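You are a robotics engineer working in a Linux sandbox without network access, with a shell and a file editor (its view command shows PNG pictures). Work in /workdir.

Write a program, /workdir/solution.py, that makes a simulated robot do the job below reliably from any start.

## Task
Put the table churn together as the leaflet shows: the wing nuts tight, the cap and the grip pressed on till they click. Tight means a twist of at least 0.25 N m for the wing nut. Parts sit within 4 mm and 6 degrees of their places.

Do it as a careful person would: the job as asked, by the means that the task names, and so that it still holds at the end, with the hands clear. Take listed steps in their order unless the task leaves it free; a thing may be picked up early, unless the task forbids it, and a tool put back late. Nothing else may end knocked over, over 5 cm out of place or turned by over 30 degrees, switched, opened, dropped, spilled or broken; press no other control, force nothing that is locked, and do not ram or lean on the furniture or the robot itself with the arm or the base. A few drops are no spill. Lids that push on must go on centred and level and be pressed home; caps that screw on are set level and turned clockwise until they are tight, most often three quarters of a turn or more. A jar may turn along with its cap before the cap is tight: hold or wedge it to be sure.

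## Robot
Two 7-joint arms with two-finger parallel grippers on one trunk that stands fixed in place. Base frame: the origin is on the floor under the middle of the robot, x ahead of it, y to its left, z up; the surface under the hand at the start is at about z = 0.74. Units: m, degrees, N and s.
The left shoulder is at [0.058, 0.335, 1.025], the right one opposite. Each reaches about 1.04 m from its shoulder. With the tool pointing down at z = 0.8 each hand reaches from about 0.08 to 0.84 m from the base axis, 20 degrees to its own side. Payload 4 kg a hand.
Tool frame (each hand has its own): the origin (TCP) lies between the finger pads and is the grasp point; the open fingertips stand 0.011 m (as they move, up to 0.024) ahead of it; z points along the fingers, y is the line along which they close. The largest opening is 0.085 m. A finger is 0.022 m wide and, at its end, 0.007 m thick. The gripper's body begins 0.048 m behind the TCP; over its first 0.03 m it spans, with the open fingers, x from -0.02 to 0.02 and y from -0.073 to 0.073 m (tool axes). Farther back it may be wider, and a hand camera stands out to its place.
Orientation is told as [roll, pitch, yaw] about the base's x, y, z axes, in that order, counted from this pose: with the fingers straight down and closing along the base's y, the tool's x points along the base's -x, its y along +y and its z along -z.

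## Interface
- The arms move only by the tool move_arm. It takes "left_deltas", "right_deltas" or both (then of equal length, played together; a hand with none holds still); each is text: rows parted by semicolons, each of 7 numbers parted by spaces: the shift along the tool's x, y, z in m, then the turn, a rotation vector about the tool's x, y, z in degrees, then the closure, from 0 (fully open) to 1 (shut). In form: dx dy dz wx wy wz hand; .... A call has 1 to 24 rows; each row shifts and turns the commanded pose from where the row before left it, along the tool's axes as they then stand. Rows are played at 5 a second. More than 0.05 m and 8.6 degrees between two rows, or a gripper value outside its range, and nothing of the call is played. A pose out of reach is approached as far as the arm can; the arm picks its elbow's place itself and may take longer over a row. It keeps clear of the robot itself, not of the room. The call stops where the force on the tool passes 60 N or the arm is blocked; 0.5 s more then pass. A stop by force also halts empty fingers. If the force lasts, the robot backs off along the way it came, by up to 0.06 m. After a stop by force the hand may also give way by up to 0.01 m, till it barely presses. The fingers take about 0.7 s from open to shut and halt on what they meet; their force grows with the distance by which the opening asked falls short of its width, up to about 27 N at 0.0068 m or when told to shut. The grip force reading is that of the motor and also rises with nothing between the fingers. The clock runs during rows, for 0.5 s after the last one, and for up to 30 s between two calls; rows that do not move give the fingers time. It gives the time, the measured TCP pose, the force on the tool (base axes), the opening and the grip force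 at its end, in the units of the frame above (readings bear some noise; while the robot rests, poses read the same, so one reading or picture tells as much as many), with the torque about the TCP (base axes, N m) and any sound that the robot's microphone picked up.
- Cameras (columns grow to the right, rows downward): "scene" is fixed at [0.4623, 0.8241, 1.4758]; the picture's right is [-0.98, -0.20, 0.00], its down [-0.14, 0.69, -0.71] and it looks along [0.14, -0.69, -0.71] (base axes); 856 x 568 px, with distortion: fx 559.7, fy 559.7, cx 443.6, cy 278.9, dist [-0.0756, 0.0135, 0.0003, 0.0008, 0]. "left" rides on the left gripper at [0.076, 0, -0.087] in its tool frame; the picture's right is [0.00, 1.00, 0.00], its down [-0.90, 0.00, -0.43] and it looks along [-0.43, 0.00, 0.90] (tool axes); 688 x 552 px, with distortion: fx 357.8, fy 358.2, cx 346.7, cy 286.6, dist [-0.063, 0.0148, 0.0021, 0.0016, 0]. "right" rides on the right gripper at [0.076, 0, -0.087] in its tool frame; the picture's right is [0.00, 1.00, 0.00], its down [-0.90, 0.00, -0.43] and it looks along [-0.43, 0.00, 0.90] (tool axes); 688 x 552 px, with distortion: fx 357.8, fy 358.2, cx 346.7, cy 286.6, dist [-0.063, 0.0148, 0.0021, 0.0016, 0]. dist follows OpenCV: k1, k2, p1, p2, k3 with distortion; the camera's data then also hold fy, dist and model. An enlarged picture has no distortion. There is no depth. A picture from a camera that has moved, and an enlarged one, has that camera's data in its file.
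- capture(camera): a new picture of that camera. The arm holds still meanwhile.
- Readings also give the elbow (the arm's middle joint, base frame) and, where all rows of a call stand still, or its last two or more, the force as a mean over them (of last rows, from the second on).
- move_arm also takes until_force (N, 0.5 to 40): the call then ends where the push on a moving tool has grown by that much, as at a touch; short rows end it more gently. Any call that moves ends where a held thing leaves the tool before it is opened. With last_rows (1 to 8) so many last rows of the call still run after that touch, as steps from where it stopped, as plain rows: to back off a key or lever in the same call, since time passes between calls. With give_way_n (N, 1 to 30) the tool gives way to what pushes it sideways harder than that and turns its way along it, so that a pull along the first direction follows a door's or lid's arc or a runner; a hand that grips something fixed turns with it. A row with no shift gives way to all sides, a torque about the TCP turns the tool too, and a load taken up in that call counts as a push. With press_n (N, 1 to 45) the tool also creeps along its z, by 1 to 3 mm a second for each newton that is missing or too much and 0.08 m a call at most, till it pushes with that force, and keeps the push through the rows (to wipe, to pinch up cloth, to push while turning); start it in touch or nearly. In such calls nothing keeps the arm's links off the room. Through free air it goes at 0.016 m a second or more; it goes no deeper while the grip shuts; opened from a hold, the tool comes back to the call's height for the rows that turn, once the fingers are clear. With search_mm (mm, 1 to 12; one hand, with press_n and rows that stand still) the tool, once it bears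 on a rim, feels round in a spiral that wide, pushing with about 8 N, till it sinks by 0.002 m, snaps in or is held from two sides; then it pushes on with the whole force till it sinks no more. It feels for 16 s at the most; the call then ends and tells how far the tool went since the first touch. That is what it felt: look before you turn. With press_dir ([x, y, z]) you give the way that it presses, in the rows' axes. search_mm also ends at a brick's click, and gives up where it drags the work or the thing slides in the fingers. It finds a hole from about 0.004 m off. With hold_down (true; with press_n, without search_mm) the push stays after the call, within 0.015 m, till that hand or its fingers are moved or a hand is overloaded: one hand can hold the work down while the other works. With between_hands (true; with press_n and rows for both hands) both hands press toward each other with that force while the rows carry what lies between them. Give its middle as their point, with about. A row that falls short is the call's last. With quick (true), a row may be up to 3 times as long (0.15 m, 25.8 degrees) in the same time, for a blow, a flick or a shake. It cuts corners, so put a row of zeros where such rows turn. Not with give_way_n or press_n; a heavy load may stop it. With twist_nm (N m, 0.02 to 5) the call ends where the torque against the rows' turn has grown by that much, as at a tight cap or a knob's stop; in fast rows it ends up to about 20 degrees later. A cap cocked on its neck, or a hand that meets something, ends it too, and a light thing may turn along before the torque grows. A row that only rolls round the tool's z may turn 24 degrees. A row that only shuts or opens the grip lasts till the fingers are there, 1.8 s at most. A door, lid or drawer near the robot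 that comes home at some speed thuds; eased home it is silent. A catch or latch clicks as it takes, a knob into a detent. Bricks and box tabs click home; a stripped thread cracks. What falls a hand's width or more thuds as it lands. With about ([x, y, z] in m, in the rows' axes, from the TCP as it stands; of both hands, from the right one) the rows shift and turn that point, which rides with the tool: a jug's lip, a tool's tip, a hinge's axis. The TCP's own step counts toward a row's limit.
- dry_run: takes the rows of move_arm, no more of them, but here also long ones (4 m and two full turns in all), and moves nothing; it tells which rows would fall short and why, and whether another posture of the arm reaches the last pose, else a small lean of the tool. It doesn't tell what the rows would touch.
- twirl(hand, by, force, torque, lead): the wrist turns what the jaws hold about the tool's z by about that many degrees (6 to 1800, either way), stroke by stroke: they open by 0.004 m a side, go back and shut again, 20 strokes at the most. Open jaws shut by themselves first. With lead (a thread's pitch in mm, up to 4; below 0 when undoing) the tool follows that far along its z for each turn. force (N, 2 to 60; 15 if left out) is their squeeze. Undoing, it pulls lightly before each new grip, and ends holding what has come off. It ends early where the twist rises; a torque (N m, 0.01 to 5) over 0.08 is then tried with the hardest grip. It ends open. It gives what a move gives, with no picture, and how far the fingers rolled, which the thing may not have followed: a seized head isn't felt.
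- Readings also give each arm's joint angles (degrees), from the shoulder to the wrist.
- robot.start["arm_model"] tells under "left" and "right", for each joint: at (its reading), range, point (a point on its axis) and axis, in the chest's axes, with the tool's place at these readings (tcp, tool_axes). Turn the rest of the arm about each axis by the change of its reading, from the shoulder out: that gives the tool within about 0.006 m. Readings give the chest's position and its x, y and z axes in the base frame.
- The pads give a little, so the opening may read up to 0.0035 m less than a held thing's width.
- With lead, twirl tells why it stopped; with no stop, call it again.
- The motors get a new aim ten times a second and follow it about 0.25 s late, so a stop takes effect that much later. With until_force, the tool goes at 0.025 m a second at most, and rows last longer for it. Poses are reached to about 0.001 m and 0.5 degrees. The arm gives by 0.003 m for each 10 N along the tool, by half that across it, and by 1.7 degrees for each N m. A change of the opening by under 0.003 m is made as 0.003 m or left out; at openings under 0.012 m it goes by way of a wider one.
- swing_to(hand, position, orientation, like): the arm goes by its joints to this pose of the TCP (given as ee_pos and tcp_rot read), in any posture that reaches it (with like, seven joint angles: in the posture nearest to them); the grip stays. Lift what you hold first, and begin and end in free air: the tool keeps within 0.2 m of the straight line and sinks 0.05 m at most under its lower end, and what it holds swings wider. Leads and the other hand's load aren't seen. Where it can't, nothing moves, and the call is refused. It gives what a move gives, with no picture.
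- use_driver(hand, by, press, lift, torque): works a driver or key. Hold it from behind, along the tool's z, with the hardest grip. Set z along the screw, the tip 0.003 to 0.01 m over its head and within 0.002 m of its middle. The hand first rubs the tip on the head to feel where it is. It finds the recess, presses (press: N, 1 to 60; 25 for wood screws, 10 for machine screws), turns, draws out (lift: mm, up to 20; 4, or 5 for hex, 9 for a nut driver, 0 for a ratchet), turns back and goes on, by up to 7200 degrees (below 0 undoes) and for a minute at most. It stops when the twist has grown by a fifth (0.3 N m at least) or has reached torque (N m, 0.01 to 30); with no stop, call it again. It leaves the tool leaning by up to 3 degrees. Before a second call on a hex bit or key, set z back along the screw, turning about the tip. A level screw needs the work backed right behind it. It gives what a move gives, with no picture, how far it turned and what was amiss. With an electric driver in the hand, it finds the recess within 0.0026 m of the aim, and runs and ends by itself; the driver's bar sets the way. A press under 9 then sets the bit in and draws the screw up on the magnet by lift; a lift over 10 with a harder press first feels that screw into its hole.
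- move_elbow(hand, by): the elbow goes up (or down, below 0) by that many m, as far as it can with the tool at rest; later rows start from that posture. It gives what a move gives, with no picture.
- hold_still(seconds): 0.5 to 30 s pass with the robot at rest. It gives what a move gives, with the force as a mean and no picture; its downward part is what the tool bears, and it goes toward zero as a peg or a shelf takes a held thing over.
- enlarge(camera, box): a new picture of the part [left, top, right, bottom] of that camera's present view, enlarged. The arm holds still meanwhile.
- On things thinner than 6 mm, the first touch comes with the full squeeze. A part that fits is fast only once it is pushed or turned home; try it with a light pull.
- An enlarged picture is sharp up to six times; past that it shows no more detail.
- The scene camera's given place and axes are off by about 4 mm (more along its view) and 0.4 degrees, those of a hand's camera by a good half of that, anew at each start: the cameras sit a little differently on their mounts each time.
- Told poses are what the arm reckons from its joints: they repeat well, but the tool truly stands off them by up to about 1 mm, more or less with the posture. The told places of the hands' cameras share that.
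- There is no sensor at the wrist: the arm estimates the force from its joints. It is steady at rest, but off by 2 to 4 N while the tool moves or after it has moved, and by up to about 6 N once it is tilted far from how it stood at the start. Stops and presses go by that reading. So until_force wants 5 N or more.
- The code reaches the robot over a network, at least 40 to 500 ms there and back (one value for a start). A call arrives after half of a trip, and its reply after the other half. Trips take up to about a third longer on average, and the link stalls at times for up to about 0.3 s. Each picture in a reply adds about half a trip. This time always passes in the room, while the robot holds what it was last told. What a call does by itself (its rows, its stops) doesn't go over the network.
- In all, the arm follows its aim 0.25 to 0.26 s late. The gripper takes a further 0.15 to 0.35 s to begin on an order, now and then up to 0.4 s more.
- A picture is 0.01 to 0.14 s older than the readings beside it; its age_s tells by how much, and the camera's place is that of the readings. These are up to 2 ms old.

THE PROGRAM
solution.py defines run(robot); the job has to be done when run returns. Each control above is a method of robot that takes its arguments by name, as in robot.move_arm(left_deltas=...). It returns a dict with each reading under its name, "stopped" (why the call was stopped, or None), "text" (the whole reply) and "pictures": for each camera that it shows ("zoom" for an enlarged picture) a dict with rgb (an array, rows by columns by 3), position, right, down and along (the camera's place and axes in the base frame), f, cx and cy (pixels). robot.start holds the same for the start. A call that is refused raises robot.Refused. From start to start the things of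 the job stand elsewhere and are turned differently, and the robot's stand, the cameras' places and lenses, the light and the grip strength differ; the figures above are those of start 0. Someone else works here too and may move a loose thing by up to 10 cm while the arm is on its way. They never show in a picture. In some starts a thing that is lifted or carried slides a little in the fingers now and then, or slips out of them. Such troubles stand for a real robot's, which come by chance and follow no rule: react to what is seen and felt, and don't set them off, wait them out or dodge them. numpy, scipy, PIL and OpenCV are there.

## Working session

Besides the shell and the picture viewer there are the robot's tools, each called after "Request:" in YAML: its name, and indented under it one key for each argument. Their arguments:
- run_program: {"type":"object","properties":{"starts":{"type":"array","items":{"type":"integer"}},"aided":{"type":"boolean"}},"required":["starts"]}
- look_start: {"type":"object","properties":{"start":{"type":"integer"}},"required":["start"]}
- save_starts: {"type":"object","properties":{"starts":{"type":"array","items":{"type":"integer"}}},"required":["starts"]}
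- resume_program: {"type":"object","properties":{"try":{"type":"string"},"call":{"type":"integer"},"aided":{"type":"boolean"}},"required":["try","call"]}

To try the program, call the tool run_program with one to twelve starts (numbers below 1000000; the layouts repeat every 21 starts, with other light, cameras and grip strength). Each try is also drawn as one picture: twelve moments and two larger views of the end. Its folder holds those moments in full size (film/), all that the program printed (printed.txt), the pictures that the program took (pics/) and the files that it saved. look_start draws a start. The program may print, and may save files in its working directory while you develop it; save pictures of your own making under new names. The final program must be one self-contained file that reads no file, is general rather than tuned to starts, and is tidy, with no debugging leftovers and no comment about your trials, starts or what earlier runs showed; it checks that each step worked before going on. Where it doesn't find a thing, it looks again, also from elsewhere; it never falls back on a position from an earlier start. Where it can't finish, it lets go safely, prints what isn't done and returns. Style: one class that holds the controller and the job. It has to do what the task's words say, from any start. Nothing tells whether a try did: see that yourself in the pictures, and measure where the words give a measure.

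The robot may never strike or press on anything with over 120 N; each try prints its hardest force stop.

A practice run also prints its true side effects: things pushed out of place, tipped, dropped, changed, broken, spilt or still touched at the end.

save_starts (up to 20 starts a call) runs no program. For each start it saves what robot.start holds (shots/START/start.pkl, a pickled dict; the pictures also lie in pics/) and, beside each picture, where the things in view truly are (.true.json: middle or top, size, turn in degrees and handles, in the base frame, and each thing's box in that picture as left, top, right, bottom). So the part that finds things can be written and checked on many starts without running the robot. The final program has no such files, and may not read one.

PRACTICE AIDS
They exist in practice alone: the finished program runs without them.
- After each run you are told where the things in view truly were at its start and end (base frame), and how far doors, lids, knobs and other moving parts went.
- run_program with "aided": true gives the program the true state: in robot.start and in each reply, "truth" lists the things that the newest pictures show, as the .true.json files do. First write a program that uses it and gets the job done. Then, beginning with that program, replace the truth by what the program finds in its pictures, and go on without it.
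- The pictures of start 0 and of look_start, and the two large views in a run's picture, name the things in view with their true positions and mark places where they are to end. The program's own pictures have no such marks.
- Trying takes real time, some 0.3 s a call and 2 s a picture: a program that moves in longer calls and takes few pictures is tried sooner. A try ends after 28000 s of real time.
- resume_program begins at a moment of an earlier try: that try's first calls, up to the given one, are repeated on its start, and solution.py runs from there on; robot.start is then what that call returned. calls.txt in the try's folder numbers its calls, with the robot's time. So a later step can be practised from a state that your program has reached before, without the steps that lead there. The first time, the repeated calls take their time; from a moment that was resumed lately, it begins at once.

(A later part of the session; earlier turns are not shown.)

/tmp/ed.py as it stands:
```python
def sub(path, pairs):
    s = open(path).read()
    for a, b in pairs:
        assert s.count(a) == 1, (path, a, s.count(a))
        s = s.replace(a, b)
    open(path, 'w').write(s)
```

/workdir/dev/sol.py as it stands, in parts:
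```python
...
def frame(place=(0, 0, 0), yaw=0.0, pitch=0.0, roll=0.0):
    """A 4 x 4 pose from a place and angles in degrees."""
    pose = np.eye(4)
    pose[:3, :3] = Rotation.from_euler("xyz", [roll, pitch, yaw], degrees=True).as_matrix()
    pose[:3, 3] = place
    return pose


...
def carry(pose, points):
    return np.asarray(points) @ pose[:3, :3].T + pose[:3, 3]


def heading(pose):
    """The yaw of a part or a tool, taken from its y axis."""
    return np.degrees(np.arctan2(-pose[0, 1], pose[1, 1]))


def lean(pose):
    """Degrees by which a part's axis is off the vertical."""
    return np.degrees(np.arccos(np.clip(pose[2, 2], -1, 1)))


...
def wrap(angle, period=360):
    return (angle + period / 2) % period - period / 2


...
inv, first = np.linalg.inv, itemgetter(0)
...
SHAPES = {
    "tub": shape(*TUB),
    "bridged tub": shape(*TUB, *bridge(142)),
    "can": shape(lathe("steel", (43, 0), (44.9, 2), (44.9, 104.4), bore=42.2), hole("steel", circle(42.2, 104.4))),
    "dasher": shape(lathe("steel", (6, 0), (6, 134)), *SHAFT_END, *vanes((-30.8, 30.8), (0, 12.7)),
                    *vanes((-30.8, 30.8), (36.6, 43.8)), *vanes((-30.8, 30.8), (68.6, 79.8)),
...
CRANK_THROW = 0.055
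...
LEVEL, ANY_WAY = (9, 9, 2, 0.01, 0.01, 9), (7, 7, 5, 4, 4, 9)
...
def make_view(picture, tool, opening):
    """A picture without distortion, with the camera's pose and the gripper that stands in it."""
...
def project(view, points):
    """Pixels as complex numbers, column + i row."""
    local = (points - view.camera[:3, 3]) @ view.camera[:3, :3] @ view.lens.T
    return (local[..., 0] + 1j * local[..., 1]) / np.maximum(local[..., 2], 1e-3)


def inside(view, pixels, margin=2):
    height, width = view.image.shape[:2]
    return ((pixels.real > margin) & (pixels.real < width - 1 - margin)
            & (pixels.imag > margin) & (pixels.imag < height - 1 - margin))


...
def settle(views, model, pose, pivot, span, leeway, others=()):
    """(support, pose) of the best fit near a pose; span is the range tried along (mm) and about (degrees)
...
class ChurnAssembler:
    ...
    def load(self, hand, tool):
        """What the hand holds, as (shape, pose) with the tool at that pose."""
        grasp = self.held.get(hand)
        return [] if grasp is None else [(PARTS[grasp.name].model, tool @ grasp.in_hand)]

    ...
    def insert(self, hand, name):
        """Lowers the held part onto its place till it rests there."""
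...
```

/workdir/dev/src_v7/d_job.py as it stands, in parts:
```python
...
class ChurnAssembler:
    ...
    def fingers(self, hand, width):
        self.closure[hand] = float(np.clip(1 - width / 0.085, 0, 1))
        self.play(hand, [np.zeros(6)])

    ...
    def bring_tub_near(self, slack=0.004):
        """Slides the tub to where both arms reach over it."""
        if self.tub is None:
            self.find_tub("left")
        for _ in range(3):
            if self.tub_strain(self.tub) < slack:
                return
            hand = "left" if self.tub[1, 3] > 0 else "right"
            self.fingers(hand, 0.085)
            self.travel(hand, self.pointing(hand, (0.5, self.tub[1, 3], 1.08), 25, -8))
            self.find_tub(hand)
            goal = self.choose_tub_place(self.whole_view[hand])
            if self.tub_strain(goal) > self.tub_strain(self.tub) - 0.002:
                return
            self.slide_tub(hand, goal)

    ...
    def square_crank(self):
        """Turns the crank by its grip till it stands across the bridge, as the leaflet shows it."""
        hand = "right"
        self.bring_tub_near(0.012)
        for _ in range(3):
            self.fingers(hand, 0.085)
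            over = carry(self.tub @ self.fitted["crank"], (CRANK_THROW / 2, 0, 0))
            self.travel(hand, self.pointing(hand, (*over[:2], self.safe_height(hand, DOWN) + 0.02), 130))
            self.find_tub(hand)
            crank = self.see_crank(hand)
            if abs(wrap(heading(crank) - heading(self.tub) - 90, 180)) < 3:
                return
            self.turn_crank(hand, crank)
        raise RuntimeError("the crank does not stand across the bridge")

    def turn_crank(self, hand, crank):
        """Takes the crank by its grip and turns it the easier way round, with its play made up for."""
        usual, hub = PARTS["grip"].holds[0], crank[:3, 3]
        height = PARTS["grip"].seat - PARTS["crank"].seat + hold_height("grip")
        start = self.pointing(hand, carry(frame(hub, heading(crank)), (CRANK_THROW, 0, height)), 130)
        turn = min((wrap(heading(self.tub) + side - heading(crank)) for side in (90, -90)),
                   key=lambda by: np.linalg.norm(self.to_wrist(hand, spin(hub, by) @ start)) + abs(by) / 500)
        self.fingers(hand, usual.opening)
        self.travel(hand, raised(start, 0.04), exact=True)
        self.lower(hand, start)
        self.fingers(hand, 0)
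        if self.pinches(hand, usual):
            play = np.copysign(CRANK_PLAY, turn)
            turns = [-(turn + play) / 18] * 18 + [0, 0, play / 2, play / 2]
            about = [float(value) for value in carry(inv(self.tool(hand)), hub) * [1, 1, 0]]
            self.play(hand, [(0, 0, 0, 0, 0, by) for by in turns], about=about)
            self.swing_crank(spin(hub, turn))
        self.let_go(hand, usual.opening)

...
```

Request:
run_program:
  starts: [200,201,202,203,204,205,206,207,208,209,210,211]
  aided: false

```text
start 200: the program ran to its end; ended at 1020 s after 542 calls; force stops 0; side effects: none; picture: runs/032_start200/film.png
truly, at the start (base frame, m): churn tub middle [0.615, 0.064, 0.825], turned 66.0 degrees; cream can middle [0.629, 0.401, 0.796], turned -97.0 degrees; dasher middle [0.542, 0.316, 0.826], turned -77.0 degrees; can lid middle [0.485, 0.422, 0.757], turned -97.0 degrees; red bridge middle [0.585, -0.169, 0.751], turned -9.0 degrees; black crank middle [0.464, -0.286, 0.766], turned 83.0 degrees; wing nut middle [0.658, -0.252, 0.754], turned -29.0 degrees; wing nut middle [0.647, -0.317, 0.754], turned 1.0 degrees; shaft cap middle [0.574, -0.238, 0.752], turned -99.0 degrees; wooden grip middle [0.587, -0.289, 0.756], turned 88.0 degrees; crank tray middle [0.574, -0.238, 0.747], turned -99.0 degrees; cream can tray middle [0.554, 0.365, 0.747], turned -97.0 degrees
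truly, at the end (base frame, m): churn tub middle [0.538, 0.024, 0.825], turned 56.0 degrees; cream can middle [0.538, 0.024, 0.806], turned -60.0 degrees; dasher middle [0.54, 0.024, 0.84], turned 53.0 degrees; can lid middle [0.54, 0.024, 0.864], turned -96.0 degrees; red bridge middle [0.539, 0.024, 0.889], turned -124.0 degrees; black crank middle [0.519, 0.039, 0.918], turned 144.0 degrees; wing nut middle [0.59, 0.101, 0.906], turned -58.0 degrees; shaft cap middle [0.54, 0.024, 0.92], turned -31.0 degrees; wooden grip middle [0.496, 0.056, 0.934], turned -13.0 degrees; cream can tray middle [0.553, 0.365, 0.747], turned -97.0 degrees; crank tray middle [0.574, -0.238, 0.747], turned -99.0 degrees
Trouble: the right arm stopped: stopped in row 4 (right hand): the held thing left the tool; the commanded pose is now the measured one
The churn is put together.

start 201: the program ran to its end; ended at 984 s after 570 calls; force stops 0; side effects: none; picture: runs/032_start201/film.png
truly, at the start (base frame, m): churn tub middle [0.646, -0.082, 0.825], turned 5.0 degrees; cream can middle [0.621, 0.29, 0.796], turned -76.0 degrees; dasher middle [0.571, 0.18, 0.826], turned -56.0 degrees; can lid middle [0.466, 0.274, 0.757], turned -74.0 degrees; red bridge middle [0.595, -0.29, 0.751], turned -17.0 degrees; black crank middle [0.502, -0.384, 0.766], turned 116.0 degrees; wing nut middle [0.656, -0.382, 0.754], turned -37.0 degrees; wing nut middle [0.636, -0.445, 0.754], turned -7.0 degrees; shaft cap middle [0.574, -0.357, 0.752], turned -107.0 degrees; wooden grip middle [0.555, -0.421, 0.767], turned -107.0 degrees; cream can tray middle [0.564, 0.23, 0.747], turned -76.0 degrees; crank tray middle [0.574, -0.357, 0.747], turned -107.0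 degrees
truly, at the end (base frame, m): churn tub middle [0.567, -0.044, 0.825], turned 0.0 degrees; cream can middle [0.567, -0.043, 0.806], turned -73.0 degrees; dasher middle [0.567, -0.044, 0.84], turned 89.0 degrees; can lid middle [0.567, -0.044, 0.864], turned -43.0 degrees; red bridge middle [0.567, -0.044, 0.889], turned 0.0 degrees; black crank middle [0.567, -0.07, 0.918], turned -91.0 degrees; wing nut middle [0.66, -0.045, 0.906], turned -50.0 degrees; wing nut middle [0.474, -0.044, 0.906], turned 125.0 degrees; shaft cap middle [0.567, -0.044, 0.92], turned -50.0 degrees; wooden grip middle [0.567, -0.099, 0.934], turned -42.0 degrees; crank tray middle [0.574, -0.358, 0.747], turned -107.0 degrees; cream can tray middle [0.564, 0.23, 0.747], turned -76.0 degrees
Trouble: the lid is no longer where it was
Trouble: the right arm stopped: stopped in row 5 (right hand): the held thing left the tool; the commanded pose is now the measured one
Trouble: the right arm stopped: stopped in row 5 (right hand): the held thing left the tool; the commanded pose is now the measured one
The churn is put together.

start 202: the program ran to its end; ended at 879 s after 459 calls; force stops 0; side effects: none; picture: runs/032_start202/film.png
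truly, at the start (base frame, m): churn tub middle [0.622, 0.018, 0.825], turned 39.0 degrees; cream can middle [0.591, 0.376, 0.796], turned -85.0 degrees; dasher middle [0.524, 0.275, 0.826], turned -65.0 degrees; can lid middle [0.446, 0.367, 0.757], turned -85.0 degrees; red bridge middle [0.549, -0.209, 0.751], turned 4.0 degrees; black crank middle [0.458, -0.319, 0.766], turned -136.0 degrees; wing nut middle [0.638, -0.273, 0.754], turned -16.0 degrees; wing nut middle [0.642, -0.339, 0.754], turned 14.0 degrees; shaft cap middle [0.553, -0.278, 0.752], turned -86.0 degrees; wooden grip middle [0.557, -0.344, 0.767], turned -86.0 degrees; crank tray middle [0.553, -0.278, 0.747], turned -86.0 degrees; cream can tray middle [0.525, 0.326, 0.747], turned -85.0 degrees
truly, at the end (base frame, m): churn tub middle [0.544, -0.009, 0.825], turned 35.0 degrees; cream can middle [0.545, -0.009, 0.806], turned -55.0 degrees; dasher middle [0.545, -0.009, 0.84], turned -144.0 degrees; can lid middle [0.545, -0.008, 0.864], turned -81.0 degrees; red bridge middle [0.545, -0.008, 0.889], turned -145.0 degrees; black crank middle [0.53, 0.013, 0.918], turned 124.0 degrees; wing nut middle [0.467, -0.062, 0.906], turned -51.0 degrees; wing nut middle [0.62, 0.044, 0.906], turned 115.0 degrees; shaft cap middle [0.545, -0.009, 0.92], turned 155.0 degrees; wooden grip middle [0.513, 0.037, 0.934], turned 170.0 degrees; cream can tray middle [0.525, 0.326, 0.747], turned -85.0 degrees; crank tray middle [0.553, -0.278, 0.747], turned -86.0 degrees
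The churn is put together.

start 203: the program ran to its end; ended at 987 s after 505 calls; force stops 0; side effects: none; picture: runs/032_start203/film.png
truly, at the start (base frame, m): churn tub middle [0.632, 0.046, 0.825], turned 73.0 degrees; cream can middle [0.625, 0.397, 0.796], turned -88.0 degrees; dasher middle [0.553, 0.3, 0.826], turned -68.0 degrees; can lid middle [0.48, 0.417, 0.757], turned -11.0 degrees; red bridge middle [0.531, -0.164, 0.751], turned -5.0 degrees; black crank middle [0.442, -0.253, 0.766], turned -87.0 degrees; wing nut middle [0.61, -0.241, 0.754], turned -25.0 degrees; wing nut middle [0.605, -0.307, 0.754], turned 5.0 degrees; shaft cap middle [0.501, -0.243, 0.752], turned -164.0 degrees; wooden grip middle [0.549, -0.244, 0.756], turned -174.0 degrees; crank tray middle [0.525, -0.234, 0.747], turned -95.0 degrees; cream can tray middle [0.557, 0.35, 0.747], turned -88.0 degrees
truly, at the end (base frame, m): churn tub middle [0.538, 0.014, 0.825], turned 70.0 degrees; cream can middle [0.538, 0.014, 0.806], turned -37.0 degrees; dasher middle [0.539, 0.015, 0.84], turned -108.0 degrees; can lid middle [0.539, 0.015, 0.864], turned 0.0 degrees; red bridge middle [0.538, 0.015, 0.889], turned -110.0 degrees; black crank middle [0.515, 0.024, 0.918], turned 161.0 degrees; wing nut middle [0.57, 0.102, 0.906], turned -40.0 degrees; wing nut middle [0.506, -0.073, 0.906], turned 127.0 degrees; shaft cap middle [0.539, 0.015, 0.92], turned 96.0 degrees; wooden grip middle [0.487, 0.033, 0.934], turned 124.0 degrees; cream can tray middle [0.557, 0.35, 0.747], turned -88.0 degrees; crank tray middle [0.525, -0.234, 0.747], turned -95.0 degrees
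The churn is put together.

start 204: the program ran to its end; ended at 902 s after 530 calls; force stops 0; side effects: none; picture: runs/032_start204/film.png
truly, at the start (base frame, m): churn tub middle [0.582, 0.071, 0.825], turned -112.0 degrees; cream can middle [0.639, 0.394, 0.796], turned -101.0 degrees; dasher middle [0.546, 0.315, 0.826], turned -81.0 degrees; can lid middle [0.497, 0.425, 0.757], turned -101.0 degrees; red bridge middle [0.545, -0.157, 0.751], turned -6.0 degrees; black crank middle [0.454, -0.244, 0.766], turned -88.0 degrees; wing nut middle [0.622, -0.235, 0.754], turned -26.0 degrees; wing nut middle [0.615, -0.301, 0.754], turned 4.0 degrees; shaft cap middle [0.553, -0.242, 0.752], turned 70.0 degrees; wooden grip middle [0.53, -0.292, 0.767], turned -96.0 degrees; crank tray middle [0.537, -0.227, 0.747], turned -96.0 degrees; cream can tray middle [0.561, 0.363, 0.747], turned -101.0 degrees
truly, at the end (base frame, m): churn tub middle [0.518, 0.039, 0.825], turned -118.0 degrees; cream can middle [0.519, 0.04, 0.806], turned -52.0 degrees; dasher middle [0.519, 0.04, 0.84], turned -117.0 degrees; can lid middle [0.519, 0.04, 0.864], turned -82.0 degrees; red bridge middle [0.519, 0.039, 0.889], turned -118.0 degrees; black crank middle [0.497, 0.053, 0.918], turned 151.0 degrees; wing nut middle [0.562, 0.121, 0.906], turned -36.0 degrees; wing nut middle [0.474, -0.043, 0.906], turned -51.0 degrees; shaft cap middle [0.519, 0.04, 0.92], turned 32.0 degrees; wooden grip middle [0.471, 0.067, 0.934], turned 152.0 degrees; cream can tray middle [0.561, 0.363, 0.747], turned -101.0 degrees; crank tray middle [0.537, -0.226, 0.747], turned -96.0 degrees
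Trouble: the right arm stopped: stopped in row 4 (right hand): the held thing left the tool; the commanded pose is now the measured one
The churn is put together.

start 205: the program ran to its end; ended at 1064 s after 484 calls; force stops 0; side effects: none; picture: runs/032_start205/film.png
truly, at the start (base frame, m): churn tub middle [0.381, 0.018, 0.825], turned -67.0 degrees; cream can middle [0.563, 0.363, 0.796], turned -86.0 degrees; dasher middle [0.496, 0.262, 0.826], turned -66.0 degrees; can lid middle [0.418, 0.355, 0.757], turned -86.0 degrees; red bridge middle [0.473, -0.203, 0.751], turned 11.0 degrees; black crank middle [0.394, -0.341, 0.766], turned -98.0 degrees; wing nut middle [0.569, -0.256, 0.754], turned -9.0 degrees; wing nut middle [0.581, -0.321, 0.754], turned 21.0 degrees; shaft cap middle [0.488, -0.288, 0.752], turned 32.0 degrees; wooden grip middle [0.525, -0.325, 0.756], turned 17.0 degrees; cream can tray middle [0.497, 0.313, 0.747], turned -86.0 degrees; crank tray middle [0.486, -0.272, 0.747], turned -79.0 degrees
truly, at the end (base frame, m): churn tub middle [0.378, 0.022, 0.825], turned -70.0 degrees; cream can middle [0.378, 0.022, 0.806], turned 18.0 degrees; dasher middle [0.377, 0.023, 0.84], turned -159.0 degrees; can lid middle [0.377, 0.023, 0.864], turned -81.0 degrees; red bridge middle [0.378, 0.022, 0.889], turned -70.0 degrees; black crank middle [0.352, 0.015, 0.918], turned -160.0 degrees; wing nut middle [0.346, 0.109, 0.906], turned -29.0 degrees; wing nut middle [0.409, -0.066, 0.906], turned 130.0 degrees; shaft cap middle [0.377, 0.023, 0.92], turned -63.0 degrees; wooden grip middle [0.325, 0.005, 0.934], turned 138.0 degrees; cream can tray middle [0.497, 0.313, 0.747], turned -86.0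 degrees; crank tray middle [0.486, -0.272, 0.747], turned -79.0 degrees
The churn is put together.

start 206: the program ran to its end; ended at 846 s after 465 calls; force stops 0; side effects: none; picture: runs/032_start206/film.png
truly, at the start (base frame, m): churn tub middle [0.552, -0.074, 0.825], turned 90.0 degrees; cream can middle [0.571, 0.296, 0.796], turned -77.0 degrees; dasher middle [0.519, 0.187, 0.826], turned -57.0 degrees; can lid middle [0.429, 0.266, 0.757], turned -77.0 degrees; red bridge middle [0.532, -0.298, 0.751], turned -2.0 degrees; black crank middle [0.462, -0.365, 0.766], turned 32.0 degrees; wing nut middle [0.614, -0.371, 0.754], turned -22.0 degrees; wing nut middle [0.612, -0.437, 0.754], turned 8.0 degrees; shaft cap middle [0.477, -0.432, 0.752], turned 125.0 degrees; wooden grip middle [0.527, -0.434, 0.767], turned -92.0 degrees; crank tray middle [0.529, -0.368, 0.747], turned -92.0 degrees; cream can tray middle [0.513, 0.236, 0.747], turned -77.0 degrees; leaflet middle [0.805, -0.01, 0.873], turned -91.0 degrees
truly, at the end (base frame, m): churn tub middle [0.543, -0.071, 0.825], turned 86.0 degrees; cream can middle [0.544, -0.071, 0.806], turned 9.0 degrees; dasher middle [0.545, -0.07, 0.84], turned 83.0 degrees; can lid middle [0.544, -0.07, 0.864], turned -65.0 degrees; red bridge middle [0.544, -0.071, 0.889], turned -94.0 degrees; black crank middle [0.519, -0.068, 0.918], turned 174.0 degrees; wing nut middle [0.537, -0.164, 0.906], turned -73.0 degrees; wing nut middle [0.549, 0.022, 0.906], turned 125.0 degrees; shaft cap middle [0.545, -0.07, 0.92], turned -170.0 degrees; wooden grip middle [0.49, -0.065, 0.934], turned -16.0 degrees; crank tray middle [0.529, -0.368, 0.747], turned -92.0 degrees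; cream can tray middle [0.513, 0.236, 0.747], turned -77.0 degrees
The churn is put together.

start 207: the program ran to its end; ended at 1029 s after 560 calls; force stops 0; side effects: none; picture: runs/032_start207/film.png
truly, at the start (base frame, m): churn tub middle [0.642, 0.105, 0.825], turned 13.0 degrees; cream can middle [0.672, 0.46, 0.796], turned -94.0 degrees; dasher middle [0.59, 0.372, 0.826], turned -74.0 degrees; can lid middle [0.528, 0.475, 0.757], turned -94.0 degrees; red bridge middle [0.653, -0.118, 0.751], turned -13.0 degrees; black crank middle [0.534, -0.241, 0.766], turned 90.0 degrees; wing nut middle [0.72, -0.206, 0.754], turned -33.0 degrees; wing nut middle [0.705, -0.27, 0.754], turned -3.0 degrees; shaft cap middle [0.603, -0.168, 0.752], turned -136.0 degrees; wooden grip middle [0.588, -0.239, 0.756], turned 140.0 degrees; crank tray middle [0.637, -0.187, 0.747], turned -103.0 degrees
truly, at the end (base frame, m): churn tub middle [0.523, 0.084, 0.825], turned -27.0 degrees; cream can middle [0.523, 0.084, 0.806], turned -144.0 degrees; dasher middle [0.524, 0.085, 0.84], turned 61.0 degrees; can lid middle [0.524, 0.085, 0.864], turned -90.0 degrees; red bridge middle [0.523, 0.084, 0.889], turned -27.0 degrees; black crank middle [0.512, 0.062, 0.918], turned -119.0 degrees; wing nut middle [0.44, 0.126, 0.906], turned -40.0 degrees; wing nut middle [0.606, 0.041, 0.906], turned -48.0 degrees; shaft cap middle [0.524, 0.085, 0.92], turned -81.0 degrees; wooden grip middle [0.498, 0.037, 0.934], turned -29.0 degrees; cream can tray middle [0.599, 0.421, 0.747], turned -94.0 degrees; crank tray middle [0.637, -0.186, 0.747], turned -103.0 degrees
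The churn is put together.

start 208: the program ran to its end; ended at 906 s after 524 calls; force stops 0; side effects: none; picture: runs/032_start208/film.png
truly, at the start (base frame, m): churn tub middle [0.585, -0.066, 0.825], turned -161.0 degrees; cream can middle [0.614, 0.353, 0.796], turned -71.0 degrees; dasher middle [0.575, 0.239, 0.826], turned -51.0 degrees; can lid middle [0.476, 0.308, 0.757], turned -71.0 degrees; red bridge middle [0.56, -0.258, 0.751], turned -1.0 degrees; black crank middle [0.484, -0.366, 0.766], turned 90.0 degrees; wing nut middle [0.644, -0.329, 0.754], turned -21.0 degrees; wing nut middle [0.643, -0.395, 0.754], turned 9.0 degrees; shaft cap middle [0.581, -0.334, 0.752], turned 32.0 degrees; wooden grip middle [0.443, -0.355, 0.756], turned 147.0 degrees; crank tray middle [0.559, -0.328, 0.747], turned -91.0 degrees; cream can tray middle [0.563, 0.288, 0.747], turned -71.0 degrees
truly, at the end (base frame, m): churn tub middle [0.553, -0.056, 0.825], turned -166.0 degrees; cream can middle [0.553, -0.055, 0.806], turned -58.0 degrees; dasher middle [0.553, -0.056, 0.84], turned 102.0 degrees; can lid middle [0.553, -0.055, 0.864], turned -60.0 degrees; red bridge middle [0.553, -0.055, 0.889], turned 14.0 degrees; black crank middle [0.559, -0.081, 0.918], turned -77.0 degrees; wing nut middle [0.643, -0.033, 0.906], turned -54.0 degrees; wing nut middle [0.462, -0.078, 0.906], turned 130.0 degrees; shaft cap middle [0.553, -0.056, 0.92], turned 105.0 degrees; wooden grip middle [0.566, -0.11, 0.934], turned -47.0 degrees; crank tray middle [0.563, -0.33, 0.747], turned -90.0 degrees; cream can tray middle [0.563, 0.288, 0.747], turned -71.0 degrees
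The churn is put together.

start 209: the program ran to its end; ended at 970 s after 496 calls; force stops 0; side effects: none; picture: runs/032_start209/film.png
truly, at the start (base frame, m): churn tub middle [0.696, -0.041, 0.825], turned 126.0 degrees; cream can middle [0.721, 0.31, 0.796], turned -84.0 degrees; dasher middle [0.655, 0.209, 0.826], turned -64.0 degrees; can lid middle [0.576, 0.299, 0.757], turned -84.0 degrees; red bridge middle [0.66, -0.25, 0.751], turned 0.0 degrees; black crank middle [0.589, -0.339, 0.766], turned 91.0 degrees; wing nut middle [0.745, -0.32, 0.754], turned -20.0 degrees; wing nut middle [0.745, -0.386, 0.754], turned 10.0 degrees; shaft cap middle [0.683, -0.342, 0.752], turned -172.0 degrees; wooden grip middle [0.66, -0.386, 0.767], turned -90.0 degrees; cream can tray middle [0.655, 0.259, 0.747], turned -84.0 degrees; crank tray middle [0.66, -0.32, 0.747], turned -90.0 degrees
truly, at the end (base frame, m): churn tub middle [0.584, -0.011, 0.825], turned 127.0 degrees; cream can middle [0.585, -0.011, 0.806], turned 37.0 degrees; dasher middle [0.585, -0.01, 0.84], turned 35.0 degrees; can lid middle [0.585, -0.011, 0.864], turned -62.0 degrees; red bridge middle [0.584, -0.01, 0.889], turned -53.0 degrees; black crank middle [0.565, -0.026, 0.918], turned -144.0 degrees; wing nut middle [0.528, 0.063, 0.906], turned -47.0 degrees; wing nut middle [0.64, -0.086, 0.906], turned 124.0 degrees; shaft cap middle [0.585, -0.01, 0.92], turned -36.0 degrees; wooden grip middle [0.541, -0.043, 0.934], turned -7.0 degrees; crank tray middle [0.66, -0.32, 0.747], turned -90.0 degrees; cream can tray middle [0.655, 0.259, 0.747], turned -84.0 degrees
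Trouble: the first nut is no longer where it was
Trouble: the right arm stopped: stopped in row 4 (right hand): the held thing left the tool; the commanded pose is now the measured one
The churn is put together.

start 210: the program ran to its end; ended at 793 s after 488 calls; force stops 0; side effects: none; picture: runs/032_start210/film.png
truly, at the start (base frame, m): churn tub middle [0.628, 0.126, 0.825], turned 102.0 degrees; cream can middle [0.701, 0.454, 0.796], turned -94.0 degrees; dasher middle [0.62, 0.364, 0.826], turned -74.0 degrees; can lid middle [0.557, 0.467, 0.757], turned -94.0 degrees; red bridge middle [0.604, -0.098, 0.751], turned 13.0 degrees; black crank middle [0.521, -0.215, 0.766], turned 134.0 degrees; wing nut middle [0.703, -0.147, 0.754], turned -7.0 degrees; wing nut middle [0.718, -0.211, 0.754], turned 23.0 degrees; shaft cap middle [0.619, -0.188, 0.752], turned -96.0 degrees; wooden grip middle [0.636, -0.231, 0.767], turned -77.0 degrees; cream can tray middle [0.628, 0.414, 0.747], turned -94.0 degrees; crank tray middle [0.621, -0.166, 0.747], turned -77.0 degrees
truly, at the end (base frame, m): churn tub middle [0.524, 0.079, 0.825], turned 105.0 degrees; cream can middle [0.524, 0.08, 0.806], turned -18.0 degrees; dasher middle [0.525, 0.08, 0.84], turned 13.0 degrees; can lid middle [0.524, 0.079, 0.864], turned -94.0 degrees; red bridge middle [0.524, 0.08, 0.889], turned -75.0 degrees; black crank middle [0.5, 0.073, 0.918], turned -165.0 degrees; wing nut middle [0.548, -0.01, 0.906], turned -53.0 degrees; wing nut middle [0.5, 0.169, 0.906], turned 143.0 degrees; shaft cap middle [0.525, 0.08, 0.92], turned 8.0 degrees; wooden grip middle [0.472, 0.066, 0.934], turned -6.0 degrees; cream can tray middle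 [0.628, 0.414, 0.747], turned -94.0 degrees; crank tray middle [0.621, -0.166, 0.747], turned -77.0 degrees
The churn is put together.

start 211: the program ran to its end; ended at 860 s after 517 calls; force stops 0; side effects: none; picture: runs/032_start211/film.png
truly, at the start (base frame, m): churn tub middle [0.564, 0.096, 0.825], turned -174.0 degrees; cream can middle [0.615, 0.417, 0.796], turned -87.0 degrees; dasher middle [0.545, 0.318, 0.826], turned -67.0 degrees; can lid middle [0.47, 0.412, 0.757], turned -87.0 degrees; red bridge middle [0.536, -0.15, 0.751], turned 5.0 degrees; black crank middle [0.463, -0.292, 0.766], turned 31.0 degrees; wing nut middle [0.626, -0.213, 0.754], turned -15.0 degrees; wing nut middle [0.632, -0.278, 0.754], turned 15.0 degrees; shaft cap middle [0.499, -0.215, 0.752], turned -162.0 degrees; wooden grip middle [0.547, -0.286, 0.767], turned -85.0 degrees; crank tray middle [0.542, -0.22, 0.747], turned -85.0 degrees; cream can tray middle [0.547, 0.368, 0.747], turned -87.0 degrees
truly, at the end (base frame, m): churn tub middle [0.513, 0.049, 0.825], turned -179.0 degrees; cream can middle [0.514, 0.05, 0.806], turned -105.0 degrees; dasher middle [0.514, 0.05, 0.84], turned 1.0 degrees; can lid middle [0.514, 0.05, 0.864], turned -88.0 degrees; red bridge middle [0.513, 0.05, 0.889], turned 2.0 degrees; black crank middle [0.516, 0.024, 0.918], turned -87.0 degrees; wing nut middle [0.606, 0.051, 0.906], turned -53.0 degrees; wing nut middle [0.42, 0.047, 0.906], turned 142.0 degrees; shaft cap middle [0.514, 0.05, 0.92], turned -89.0 degrees; wooden grip middle [0.517, -0.005, 0.934], turned -21.0 degrees; cream can tray middle [0.547, 0.368, 0.747], turned -87.0 degrees; crank tray middle [0.542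, -0.22, 0.747], turned -85.0 degrees
The churn is put together.
```

```bash
cd /workdir && md5sum solution.py && ls runs/032_start200 runs/032_start200/film && ls runs/032_start200/pics | tail -12 && tail -5 runs/032_start200/calls.txt | cut -c1-250
```

```text
0450f537f9ddf48b7c9a7cb6cc6d8d89  solution.py
runs/032_start200:
calls.txt
film
film.png
pics
printed.txt
solution.py

runs/032_start200/film:
00_0s.png
01_36s.png
02_75s.png
03_115s.png
04_164s.png
05_239s.png
06_335s.png
07_466s.png
08_645s.png
09_759s.png
10_888s.png
11_1020s.png
562_zoom.json
562_zoom.png
564_zoom.json
564_zoom.png
582_right.json
582_right.png
583_zoom.json
583_zoom.png
596_right.json
596_right.png
597_zoom.json
597_zoom.png
538 1011.0 s move_arm
539 1014.1 s move_arm
540 1014.3 s capture
541 1015.1 s enlarge
542 1019.4 s move_arm
```

View /workdir/runs/032_start200/film.png

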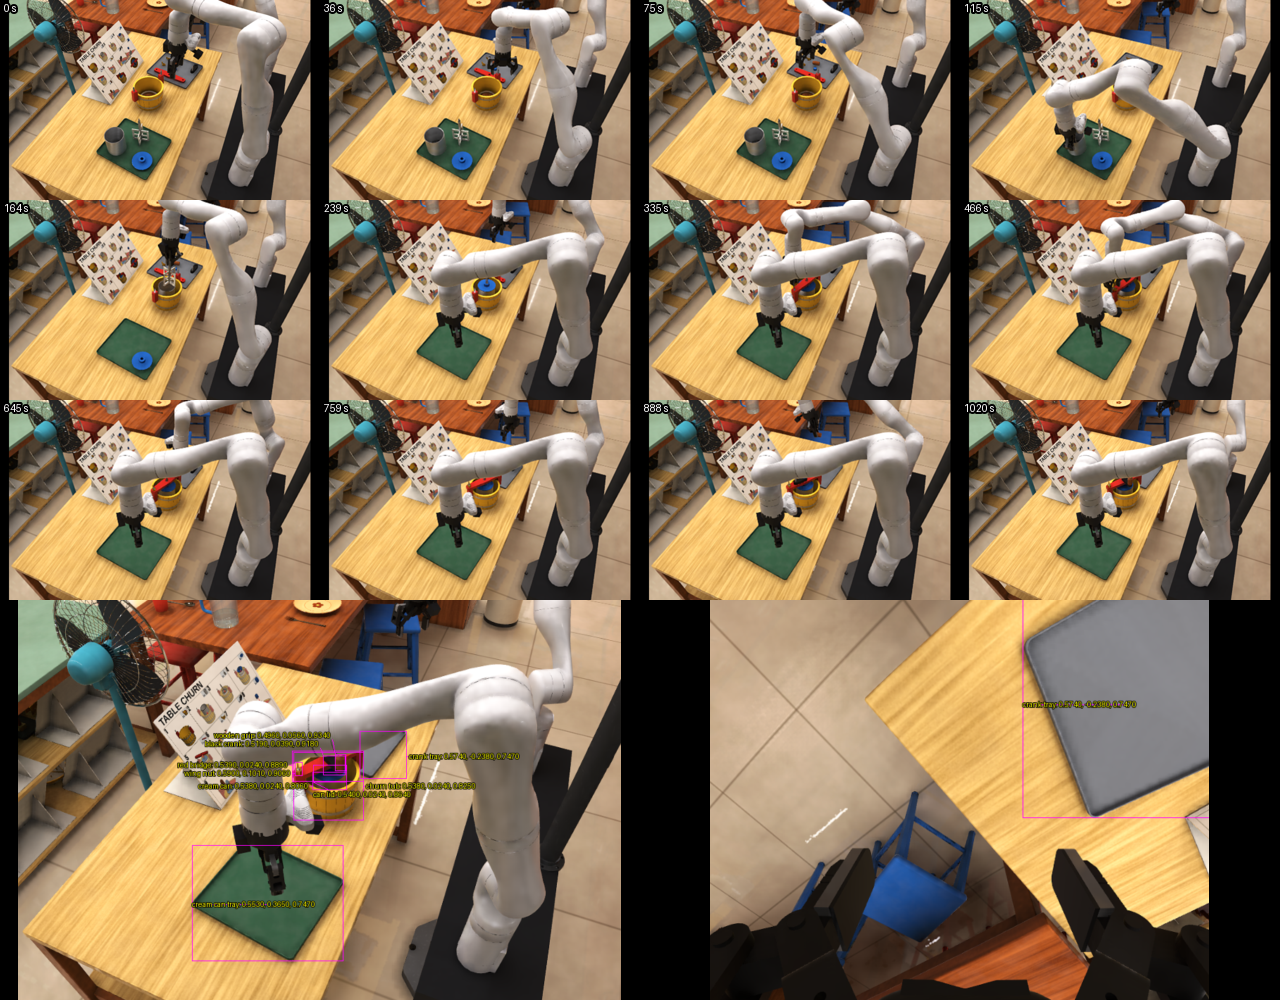

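```bash
cd /workdir && python3 - <<'E'
import glob,cv2,numpy as np,re
tiles=[]
for s in range(200,212):
    fs=sorted(glob.glob(f'runs/032_start{s}/pics/*_right.png'),key=lambda f:int(re.findall(r'(\d+)_right',f)[0]))
    im=cv2.imread(fs[-1]); im=cv2.resize(im,(430,345),interpolation=cv2.INTER_AREA)
    cv2.putText(im,str(s),(6,24),0,0.8,(255,255,255),4); cv2.putText(im,str(s),(6,24),0,0.8,(0,0,0),2)
    tiles.append(im)
cv2.imwrite('view/ends_032.png',np.vstack([np.hstack(tiles[i:i+4]) for i in (0,4,8)]))
E
```

```text
(no output)
```

View /workdir/view/ends_032.png

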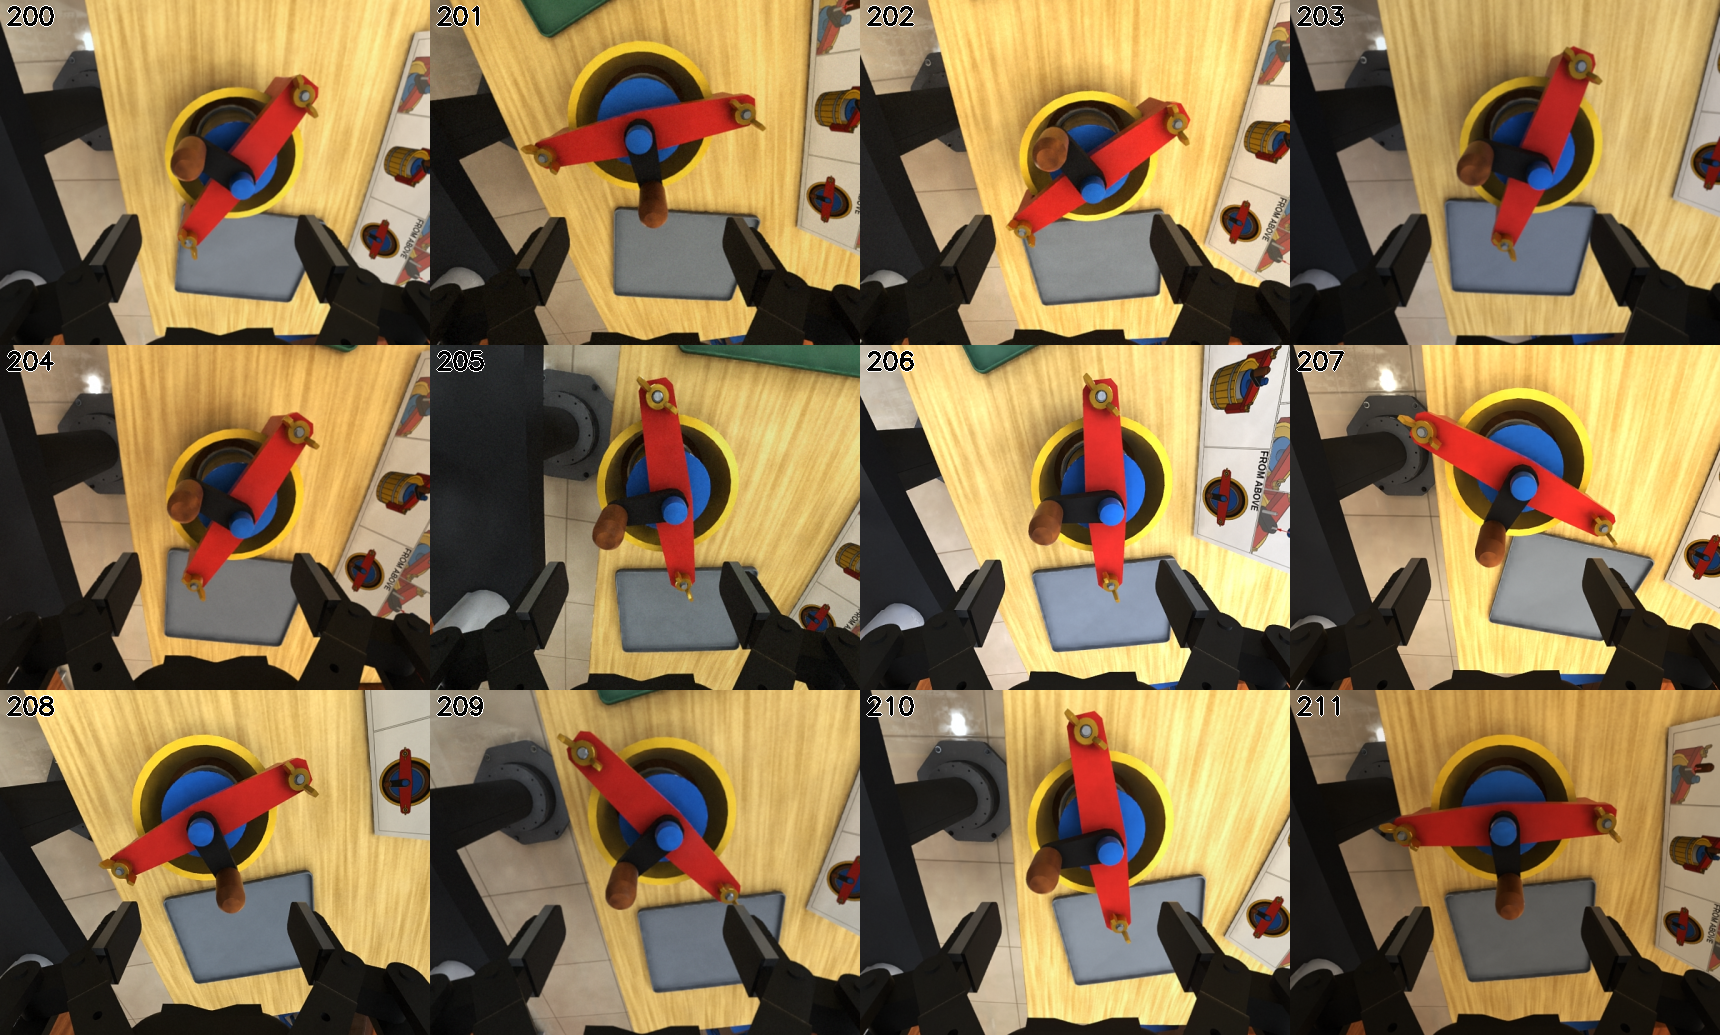

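```bash
cd /workdir && cat > dev/check_032.py <<'E'
import sys,glob,json,re,numpy as np,cv2
sys.path.insert(0,'/workdir/dev')
import sol
from sol import *
from types import SimpleNamespace as R
# tub x y turn | can | dasher x y turn | lid | bridge x y turn | crank turn | nuts | cap | grip   (reported end poses)
T={200:((.538,.024,56),(.538,.024),(.54,.024,53),(.54,.024),(.539,.024,-124),144,[(.59,.101)],(.54,.024),(.496,.056)),
201:((.567,-.044,0),(.567,-.043),(.567,-.044,89),(.567,-.044),(.567,-.044,0),-91,[(.66,-.045),(.474,-.044)],(.567,-.044),(.567,-.099)),
202:((.544,-.009,35),(.545,-.009),(.545,-.009,-144),(.545,-.008),(.545,-.008,-145),124,[(.467,-.062),(.62,.044)],(.545,-.009),(.513,.037)),
203:((.538,.014,70),(.538,.014),(.539,.015,-108),(.539,.015),(.538,.015,-110),161,[(.57,.102),(.506,-.073)],(.539,.015),(.487,.033)),
204:((.518,.039,-118),(.519,.04),(.519,.04,-117),(.519,.04),(.519,.039,-118),151,[(.562,.121),(.474,-.043)],(.519,.04),(.471,.067)),
205:((.378,.022,-70),(.378,.022),(.377,.023,-159),(.377,.023),(.378,.022,-70),-160,[(.346,.109),(.409,-.066)],(.377,.023),(.325,.005)),
206:((.543,-.071,86),(.544,-.071),(.545,-.07,83),(.544,-.07),(.544,-.071,-94),174,[(.537,-.164),(.549,.022)],(.545,-.07),(.49,-.065)),
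207:((.523,.084,-27),(.523,.084),(.524,.085,61),(.524,.085),(.523,.084,-27),-119,[(.44,.126),(.606,.041)],(.524,.085),(.498,.037)),
208:((.553,-.056,-166),(.553,-.055),(.553,-.056,102),(.553,-.055),(.553,-.055,14),-77,[(.643,-.033),(.462,-.078)],(.553,-.056),(.566,-.11)),
209:((.584,-.011,127),(.585,-.011),(.585,-.01,35),(.585,-.011),(.584,-.01,-53),-144,[(.528,.063),(.64,-.086)],(.585,-.01),(.541,-.043)),
210:((.524,.079,105),(.524,.08),(.525,.08,13),(.524,.079),(.524,.08,-75),-165,[(.548,-.01),(.5,.169)],(.525,.08),(.472,.066)),
211:((.513,.049,-179),(.514,.05),(.514,.05,1),(.514,.05),(.513,.05,2),-87,[(.606,.051),(.42,.047)],(.514,.05),(.517,-.005))}
for s,(t,can,da,lid,br,cr,nuts,cap,grip) in T.items():
    tub=frame((*t[:2],0),t[2]); loc=lambda p:carry(inv(tub),(*p[:2],0))[:2]*1000
    off=[np.linalg.norm(loc(p)) for p in (can,da,lid,br,cap)]+[np.linalg.norm(np.abs(loc(n))-[93,0]) for n in nuts]+[np.linalg.norm(np.abs(loc(grip))-[0,55])]
    ang=[wrap(da[2]-t[2],90),wrap(br[2]-t[2],180),wrap(cr-t[2]-90,180)]
    print(s,'worst offset %.1f mm, worst turn %.0f deg'%(max(off),max(map(abs,ang))))
# the nut of start 200 that the report does not list
def view(f):
    j=json.load(open(f[:-3]+'json')); j['rgb']=cv2.imread(f)[...,::-1]
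    v=make_view(j,frame((5,5,5)),0.085); v.bodies=[]; return v
tub=frame((.538,.024,.74),56); nut=SHAPES['nut']
for f in sorted(glob.glob('runs/032_start200/pics/*_right.png'))[-4:]:
    v=view(f)
    sh,p=settle([v],SHAPES['bridged tub'],tub,tub,(7,7,0,0,0,7),(9,9,3,1,1,3))
    out=[]
    for x in (.093,-.093):
        seat=p@frame((x,0,.156)); share,q=settle([v],nut,seat,frame(carry(seat,nut.middle)),(3,3,9,0,0,90),ANY_WAY,[(SHAPES['bridged tub'],p)])
        out.append('x=%+d fit %.2f off seat %s mm'%(x*1000,share,np.round((q-seat)[:3,3]*1000,1)))
    print(f[-13:],'tub fit %.2f |'%sh,' | '.join(out))
E
python3 dev/check_032.py; grep -c "left the tool" runs/032_start*/printed.txt; for s in runs/032_start*; do cmp $s/solution.py solution.py; done; echo same-file-check-done
```

```text
200 worst offset 3.8 mm, worst turn 3 deg
201 worst offset 1.0 mm, worst turn 1 deg
202 worst offset 1.4 mm, worst turn 1 deg
203 worst offset 1.4 mm, worst turn 2 deg
204 worst offset 2.7 mm, worst turn 1 deg
205 worst offset 2.2 mm, worst turn 1 deg
206 worst offset 2.9 mm, worst turn 3 deg
207 worst offset 2.0 mm, worst turn 2 deg
208 worst offset 1.0 mm, worst turn 2 deg
209 worst offset 1.4 mm, worst turn 2 deg
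210 worst offset 1.7 mm, worst turn 2 deg
211 worst offset 3.2 mm, worst turn 2 deg
541_right.png tub fit 0.82 | x=+93 fit 0.00 off seat [0. 0. 0.] mm | x=-93 fit 0.00 off seat [0. 0. 0.] mm
561_right.png tub fit 0.55 | x=+93 fit 0.76 off seat [ 0.1  0.5 -1.1] mm | x=-93 fit 0.65 off seat [-0.8 -0.4 -1.7] mm
582_right.png tub fit 0.62 | x=+93 fit 0.72 off seat [-0.2 -0.2  0.3] mm | x=-93 fit 0.58 off seat [-0.2  1.9  1.2] mm
596_right.png tub fit 0.60 | x=+93 fit 0.70 off seat [ 0.2 -0.1 -1.2] mm | x=-93 fit 0.54 off seat [-1.5 -4.  -5. ] mm
runs/032_start200/printed.txt:1
runs/032_start201/printed.txt:2
runs/032_start202/printed.txt:0
runs/032_start203/printed.txt:0
runs/032_start204/printed.txt:1
runs/032_start205/printed.txt:0
runs/032_start206/printed.txt:0
runs/032_start207/printed.txt:0
runs/032_start208/printed.txt:0
runs/032_start209/printed.txt:1
runs/032_start210/printed.txt:0
runs/032_start211/printed.txt:0
same-file-check-done
```

```bash
cd /workdir && cat > dev/check_nut200.py <<'E'
import sys,glob,json,numpy as np,cv2
sys.path.insert(0,'/workdir/dev')
from sol import *
def view(f):
    j=json.load(open(f[:-3]+'json')); j['rgb']=cv2.imread(f)[...,::-1]
    v=make_view(j,frame((5,5,5)),0.085); v.bodies=[]; return v
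tub=frame((.538,.024,.74),56); nut=SHAPES['nut']; tiles=[]
for f in sorted(glob.glob('runs/032_start200/pics/*_zoom.png')):
    v=view(f)
    for x in (.093,-.093):
        seat=tub@frame((x,0,.156))
        if not inside(v,project(v,carry(seat,nut.points))).all() or v.lens[0,0]<900: continue
        share,q=settle([v],nut,seat,frame(carry(seat,nut.middle)),(5,5,9,0,0,90),ANY_WAY,[(SHAPES['bridged tub'],tub)])
        if share>0.55:
            print(f[-12:],'stud %+d fit %.2f off seat %s mm lean %.1f'%(x*1000,share,np.round((q-seat)[:3,3]*1000,1),lean(q)))
            im=cv2.resize(cv2.imread(f),(500,400)); cv2.putText(im,'%s stud %+d'%(f[-12:-4],x*1000),(6,24),0,0.7,(0,0,0),2); tiles.append(im)
cv2.imwrite('view/nut200.png',np.hstack(tiles[:3]))
E
python3 dev/check_nut200.py
```

```text
419_zoom.png stud -93 fit 0.79 off seat [0.7 2.2 1.4] mm lean 0.5
```

```bash
cd /workdir && python3 - <<'E'
import sys; sys.path.insert(0,'dev')
from ed import sub
sub('src/d_job.py',[
('''        for _ in range(3):
            self.fingers(hand, 0.085)
            over = carry(self.tub @ self.fitted["crank"], (CRANK_THROW / 2, 0, 0))''',
'''        for allowed in (1.3, 1.3, 1.8, 2.3, 2.8):
            self.fingers(hand, 0.085)
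            over = carry(self.tub @ self.fitted["crank"], (CRANK_THROW / 2, 0, 0))'''),
('''            if abs(wrap(heading(crank) - heading(self.tub) - 90, 180)) < 3:
                return
            self.turn_crank(hand, crank)
        raise RuntimeError("the crank does not stand across the bridge")
''','''            if min(np.abs(self.turns_to_square(crank))) < allowed:
                return
            self.turn_crank(hand, crank)
        raise RuntimeError("the crank does not stand across the bridge")

    def turns_to_square(self, crank):
        """The two turns (degrees) that bring the crank's pin abreast of the tub's middle."""
        x, y, _ = carry(inv(self.tub) @ crank, (CRANK_THROW, 0, 0))
        return [wrap(side - np.degrees(np.arctan2(y, x))) for side in (90, -90)]
'''),
('''        turn = min((wrap(heading(self.tub) + side - heading(crank)) for side in (90, -90)),
''','''        turn = min(self.turns_to_square(crank),
'''),
])
E
sed -n '/def square_crank/,/def swing_crank/p' src/d_job.py
```

```text
    def square_crank(self):
        """Turns the crank by its grip till it stands across the bridge, as the leaflet shows it."""
        hand = "right"
        self.bring_tub_near(0.012)
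        for allowed in (1.3, 1.3, 1.8, 2.3, 2.8):
            self.fingers(hand, 0.085)
            over = carry(self.tub @ self.fitted["crank"], (CRANK_THROW / 2, 0, 0))
            self.travel(hand, self.pointing(hand, (*over[:2], self.safe_height(hand, DOWN) + 0.02), 130))
            self.find_tub(hand)
            crank = self.see_crank(hand)
            if min(np.abs(self.turns_to_square(crank))) < allowed:
                return
            self.turn_crank(hand, crank)
        raise RuntimeError("the crank does not stand across the bridge")

    def turns_to_square(self, crank):
        """The two turns (degrees) that bring the crank's pin abreast of the tub's middle."""
        x, y, _ = carry(inv(self.tub) @ crank, (CRANK_THROW, 0, 0))
        return [wrap(side - np.degrees(np.arctan2(y, x))) for side in (90, -90)]

    def turn_crank(self, hand, crank):
        """Takes the crank by its grip and turns it the easier way round, with its play made up for."""
        usual, hub = PARTS["grip"].holds[0], crank[:3, 3]
        height = PARTS["grip"].seat - PARTS["crank"].seat + hold_height("grip")
        start = self.pointing(hand, carry(frame(hub, heading(crank)), (CRANK_THROW, 0, height)), 130)
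        turn = min(self.turns_to_square(crank),
                   key=lambda by: np.linalg.norm(self.to_wrist(hand, spin(hub, by) @ start)) + abs(by) / 500)
        self.fingers(hand, usual.opening)
        self.travel(hand, raised(start, 0.04), exact=True)
        self.lower(hand, start)
        self.fingers(hand, 0)
        if self.pinches(hand, usual):
            play = np.copysign(CRANK_PLAY, turn)
            turns = [-(turn + play) / 18] * 18 + [0, 0, play / 2, play / 2]
            about = [float(value) for value in carry(inv(self.tool(hand)), hub) * [1, 1, 0]]
            self.play(hand, [(0, 0, 0, 0, 0, by) for by in turns], about=about)
            self.swing_crank(spin(hub, turn))
        self.let_go(hand, usual.opening)

    def swing_crank(self, change):
```

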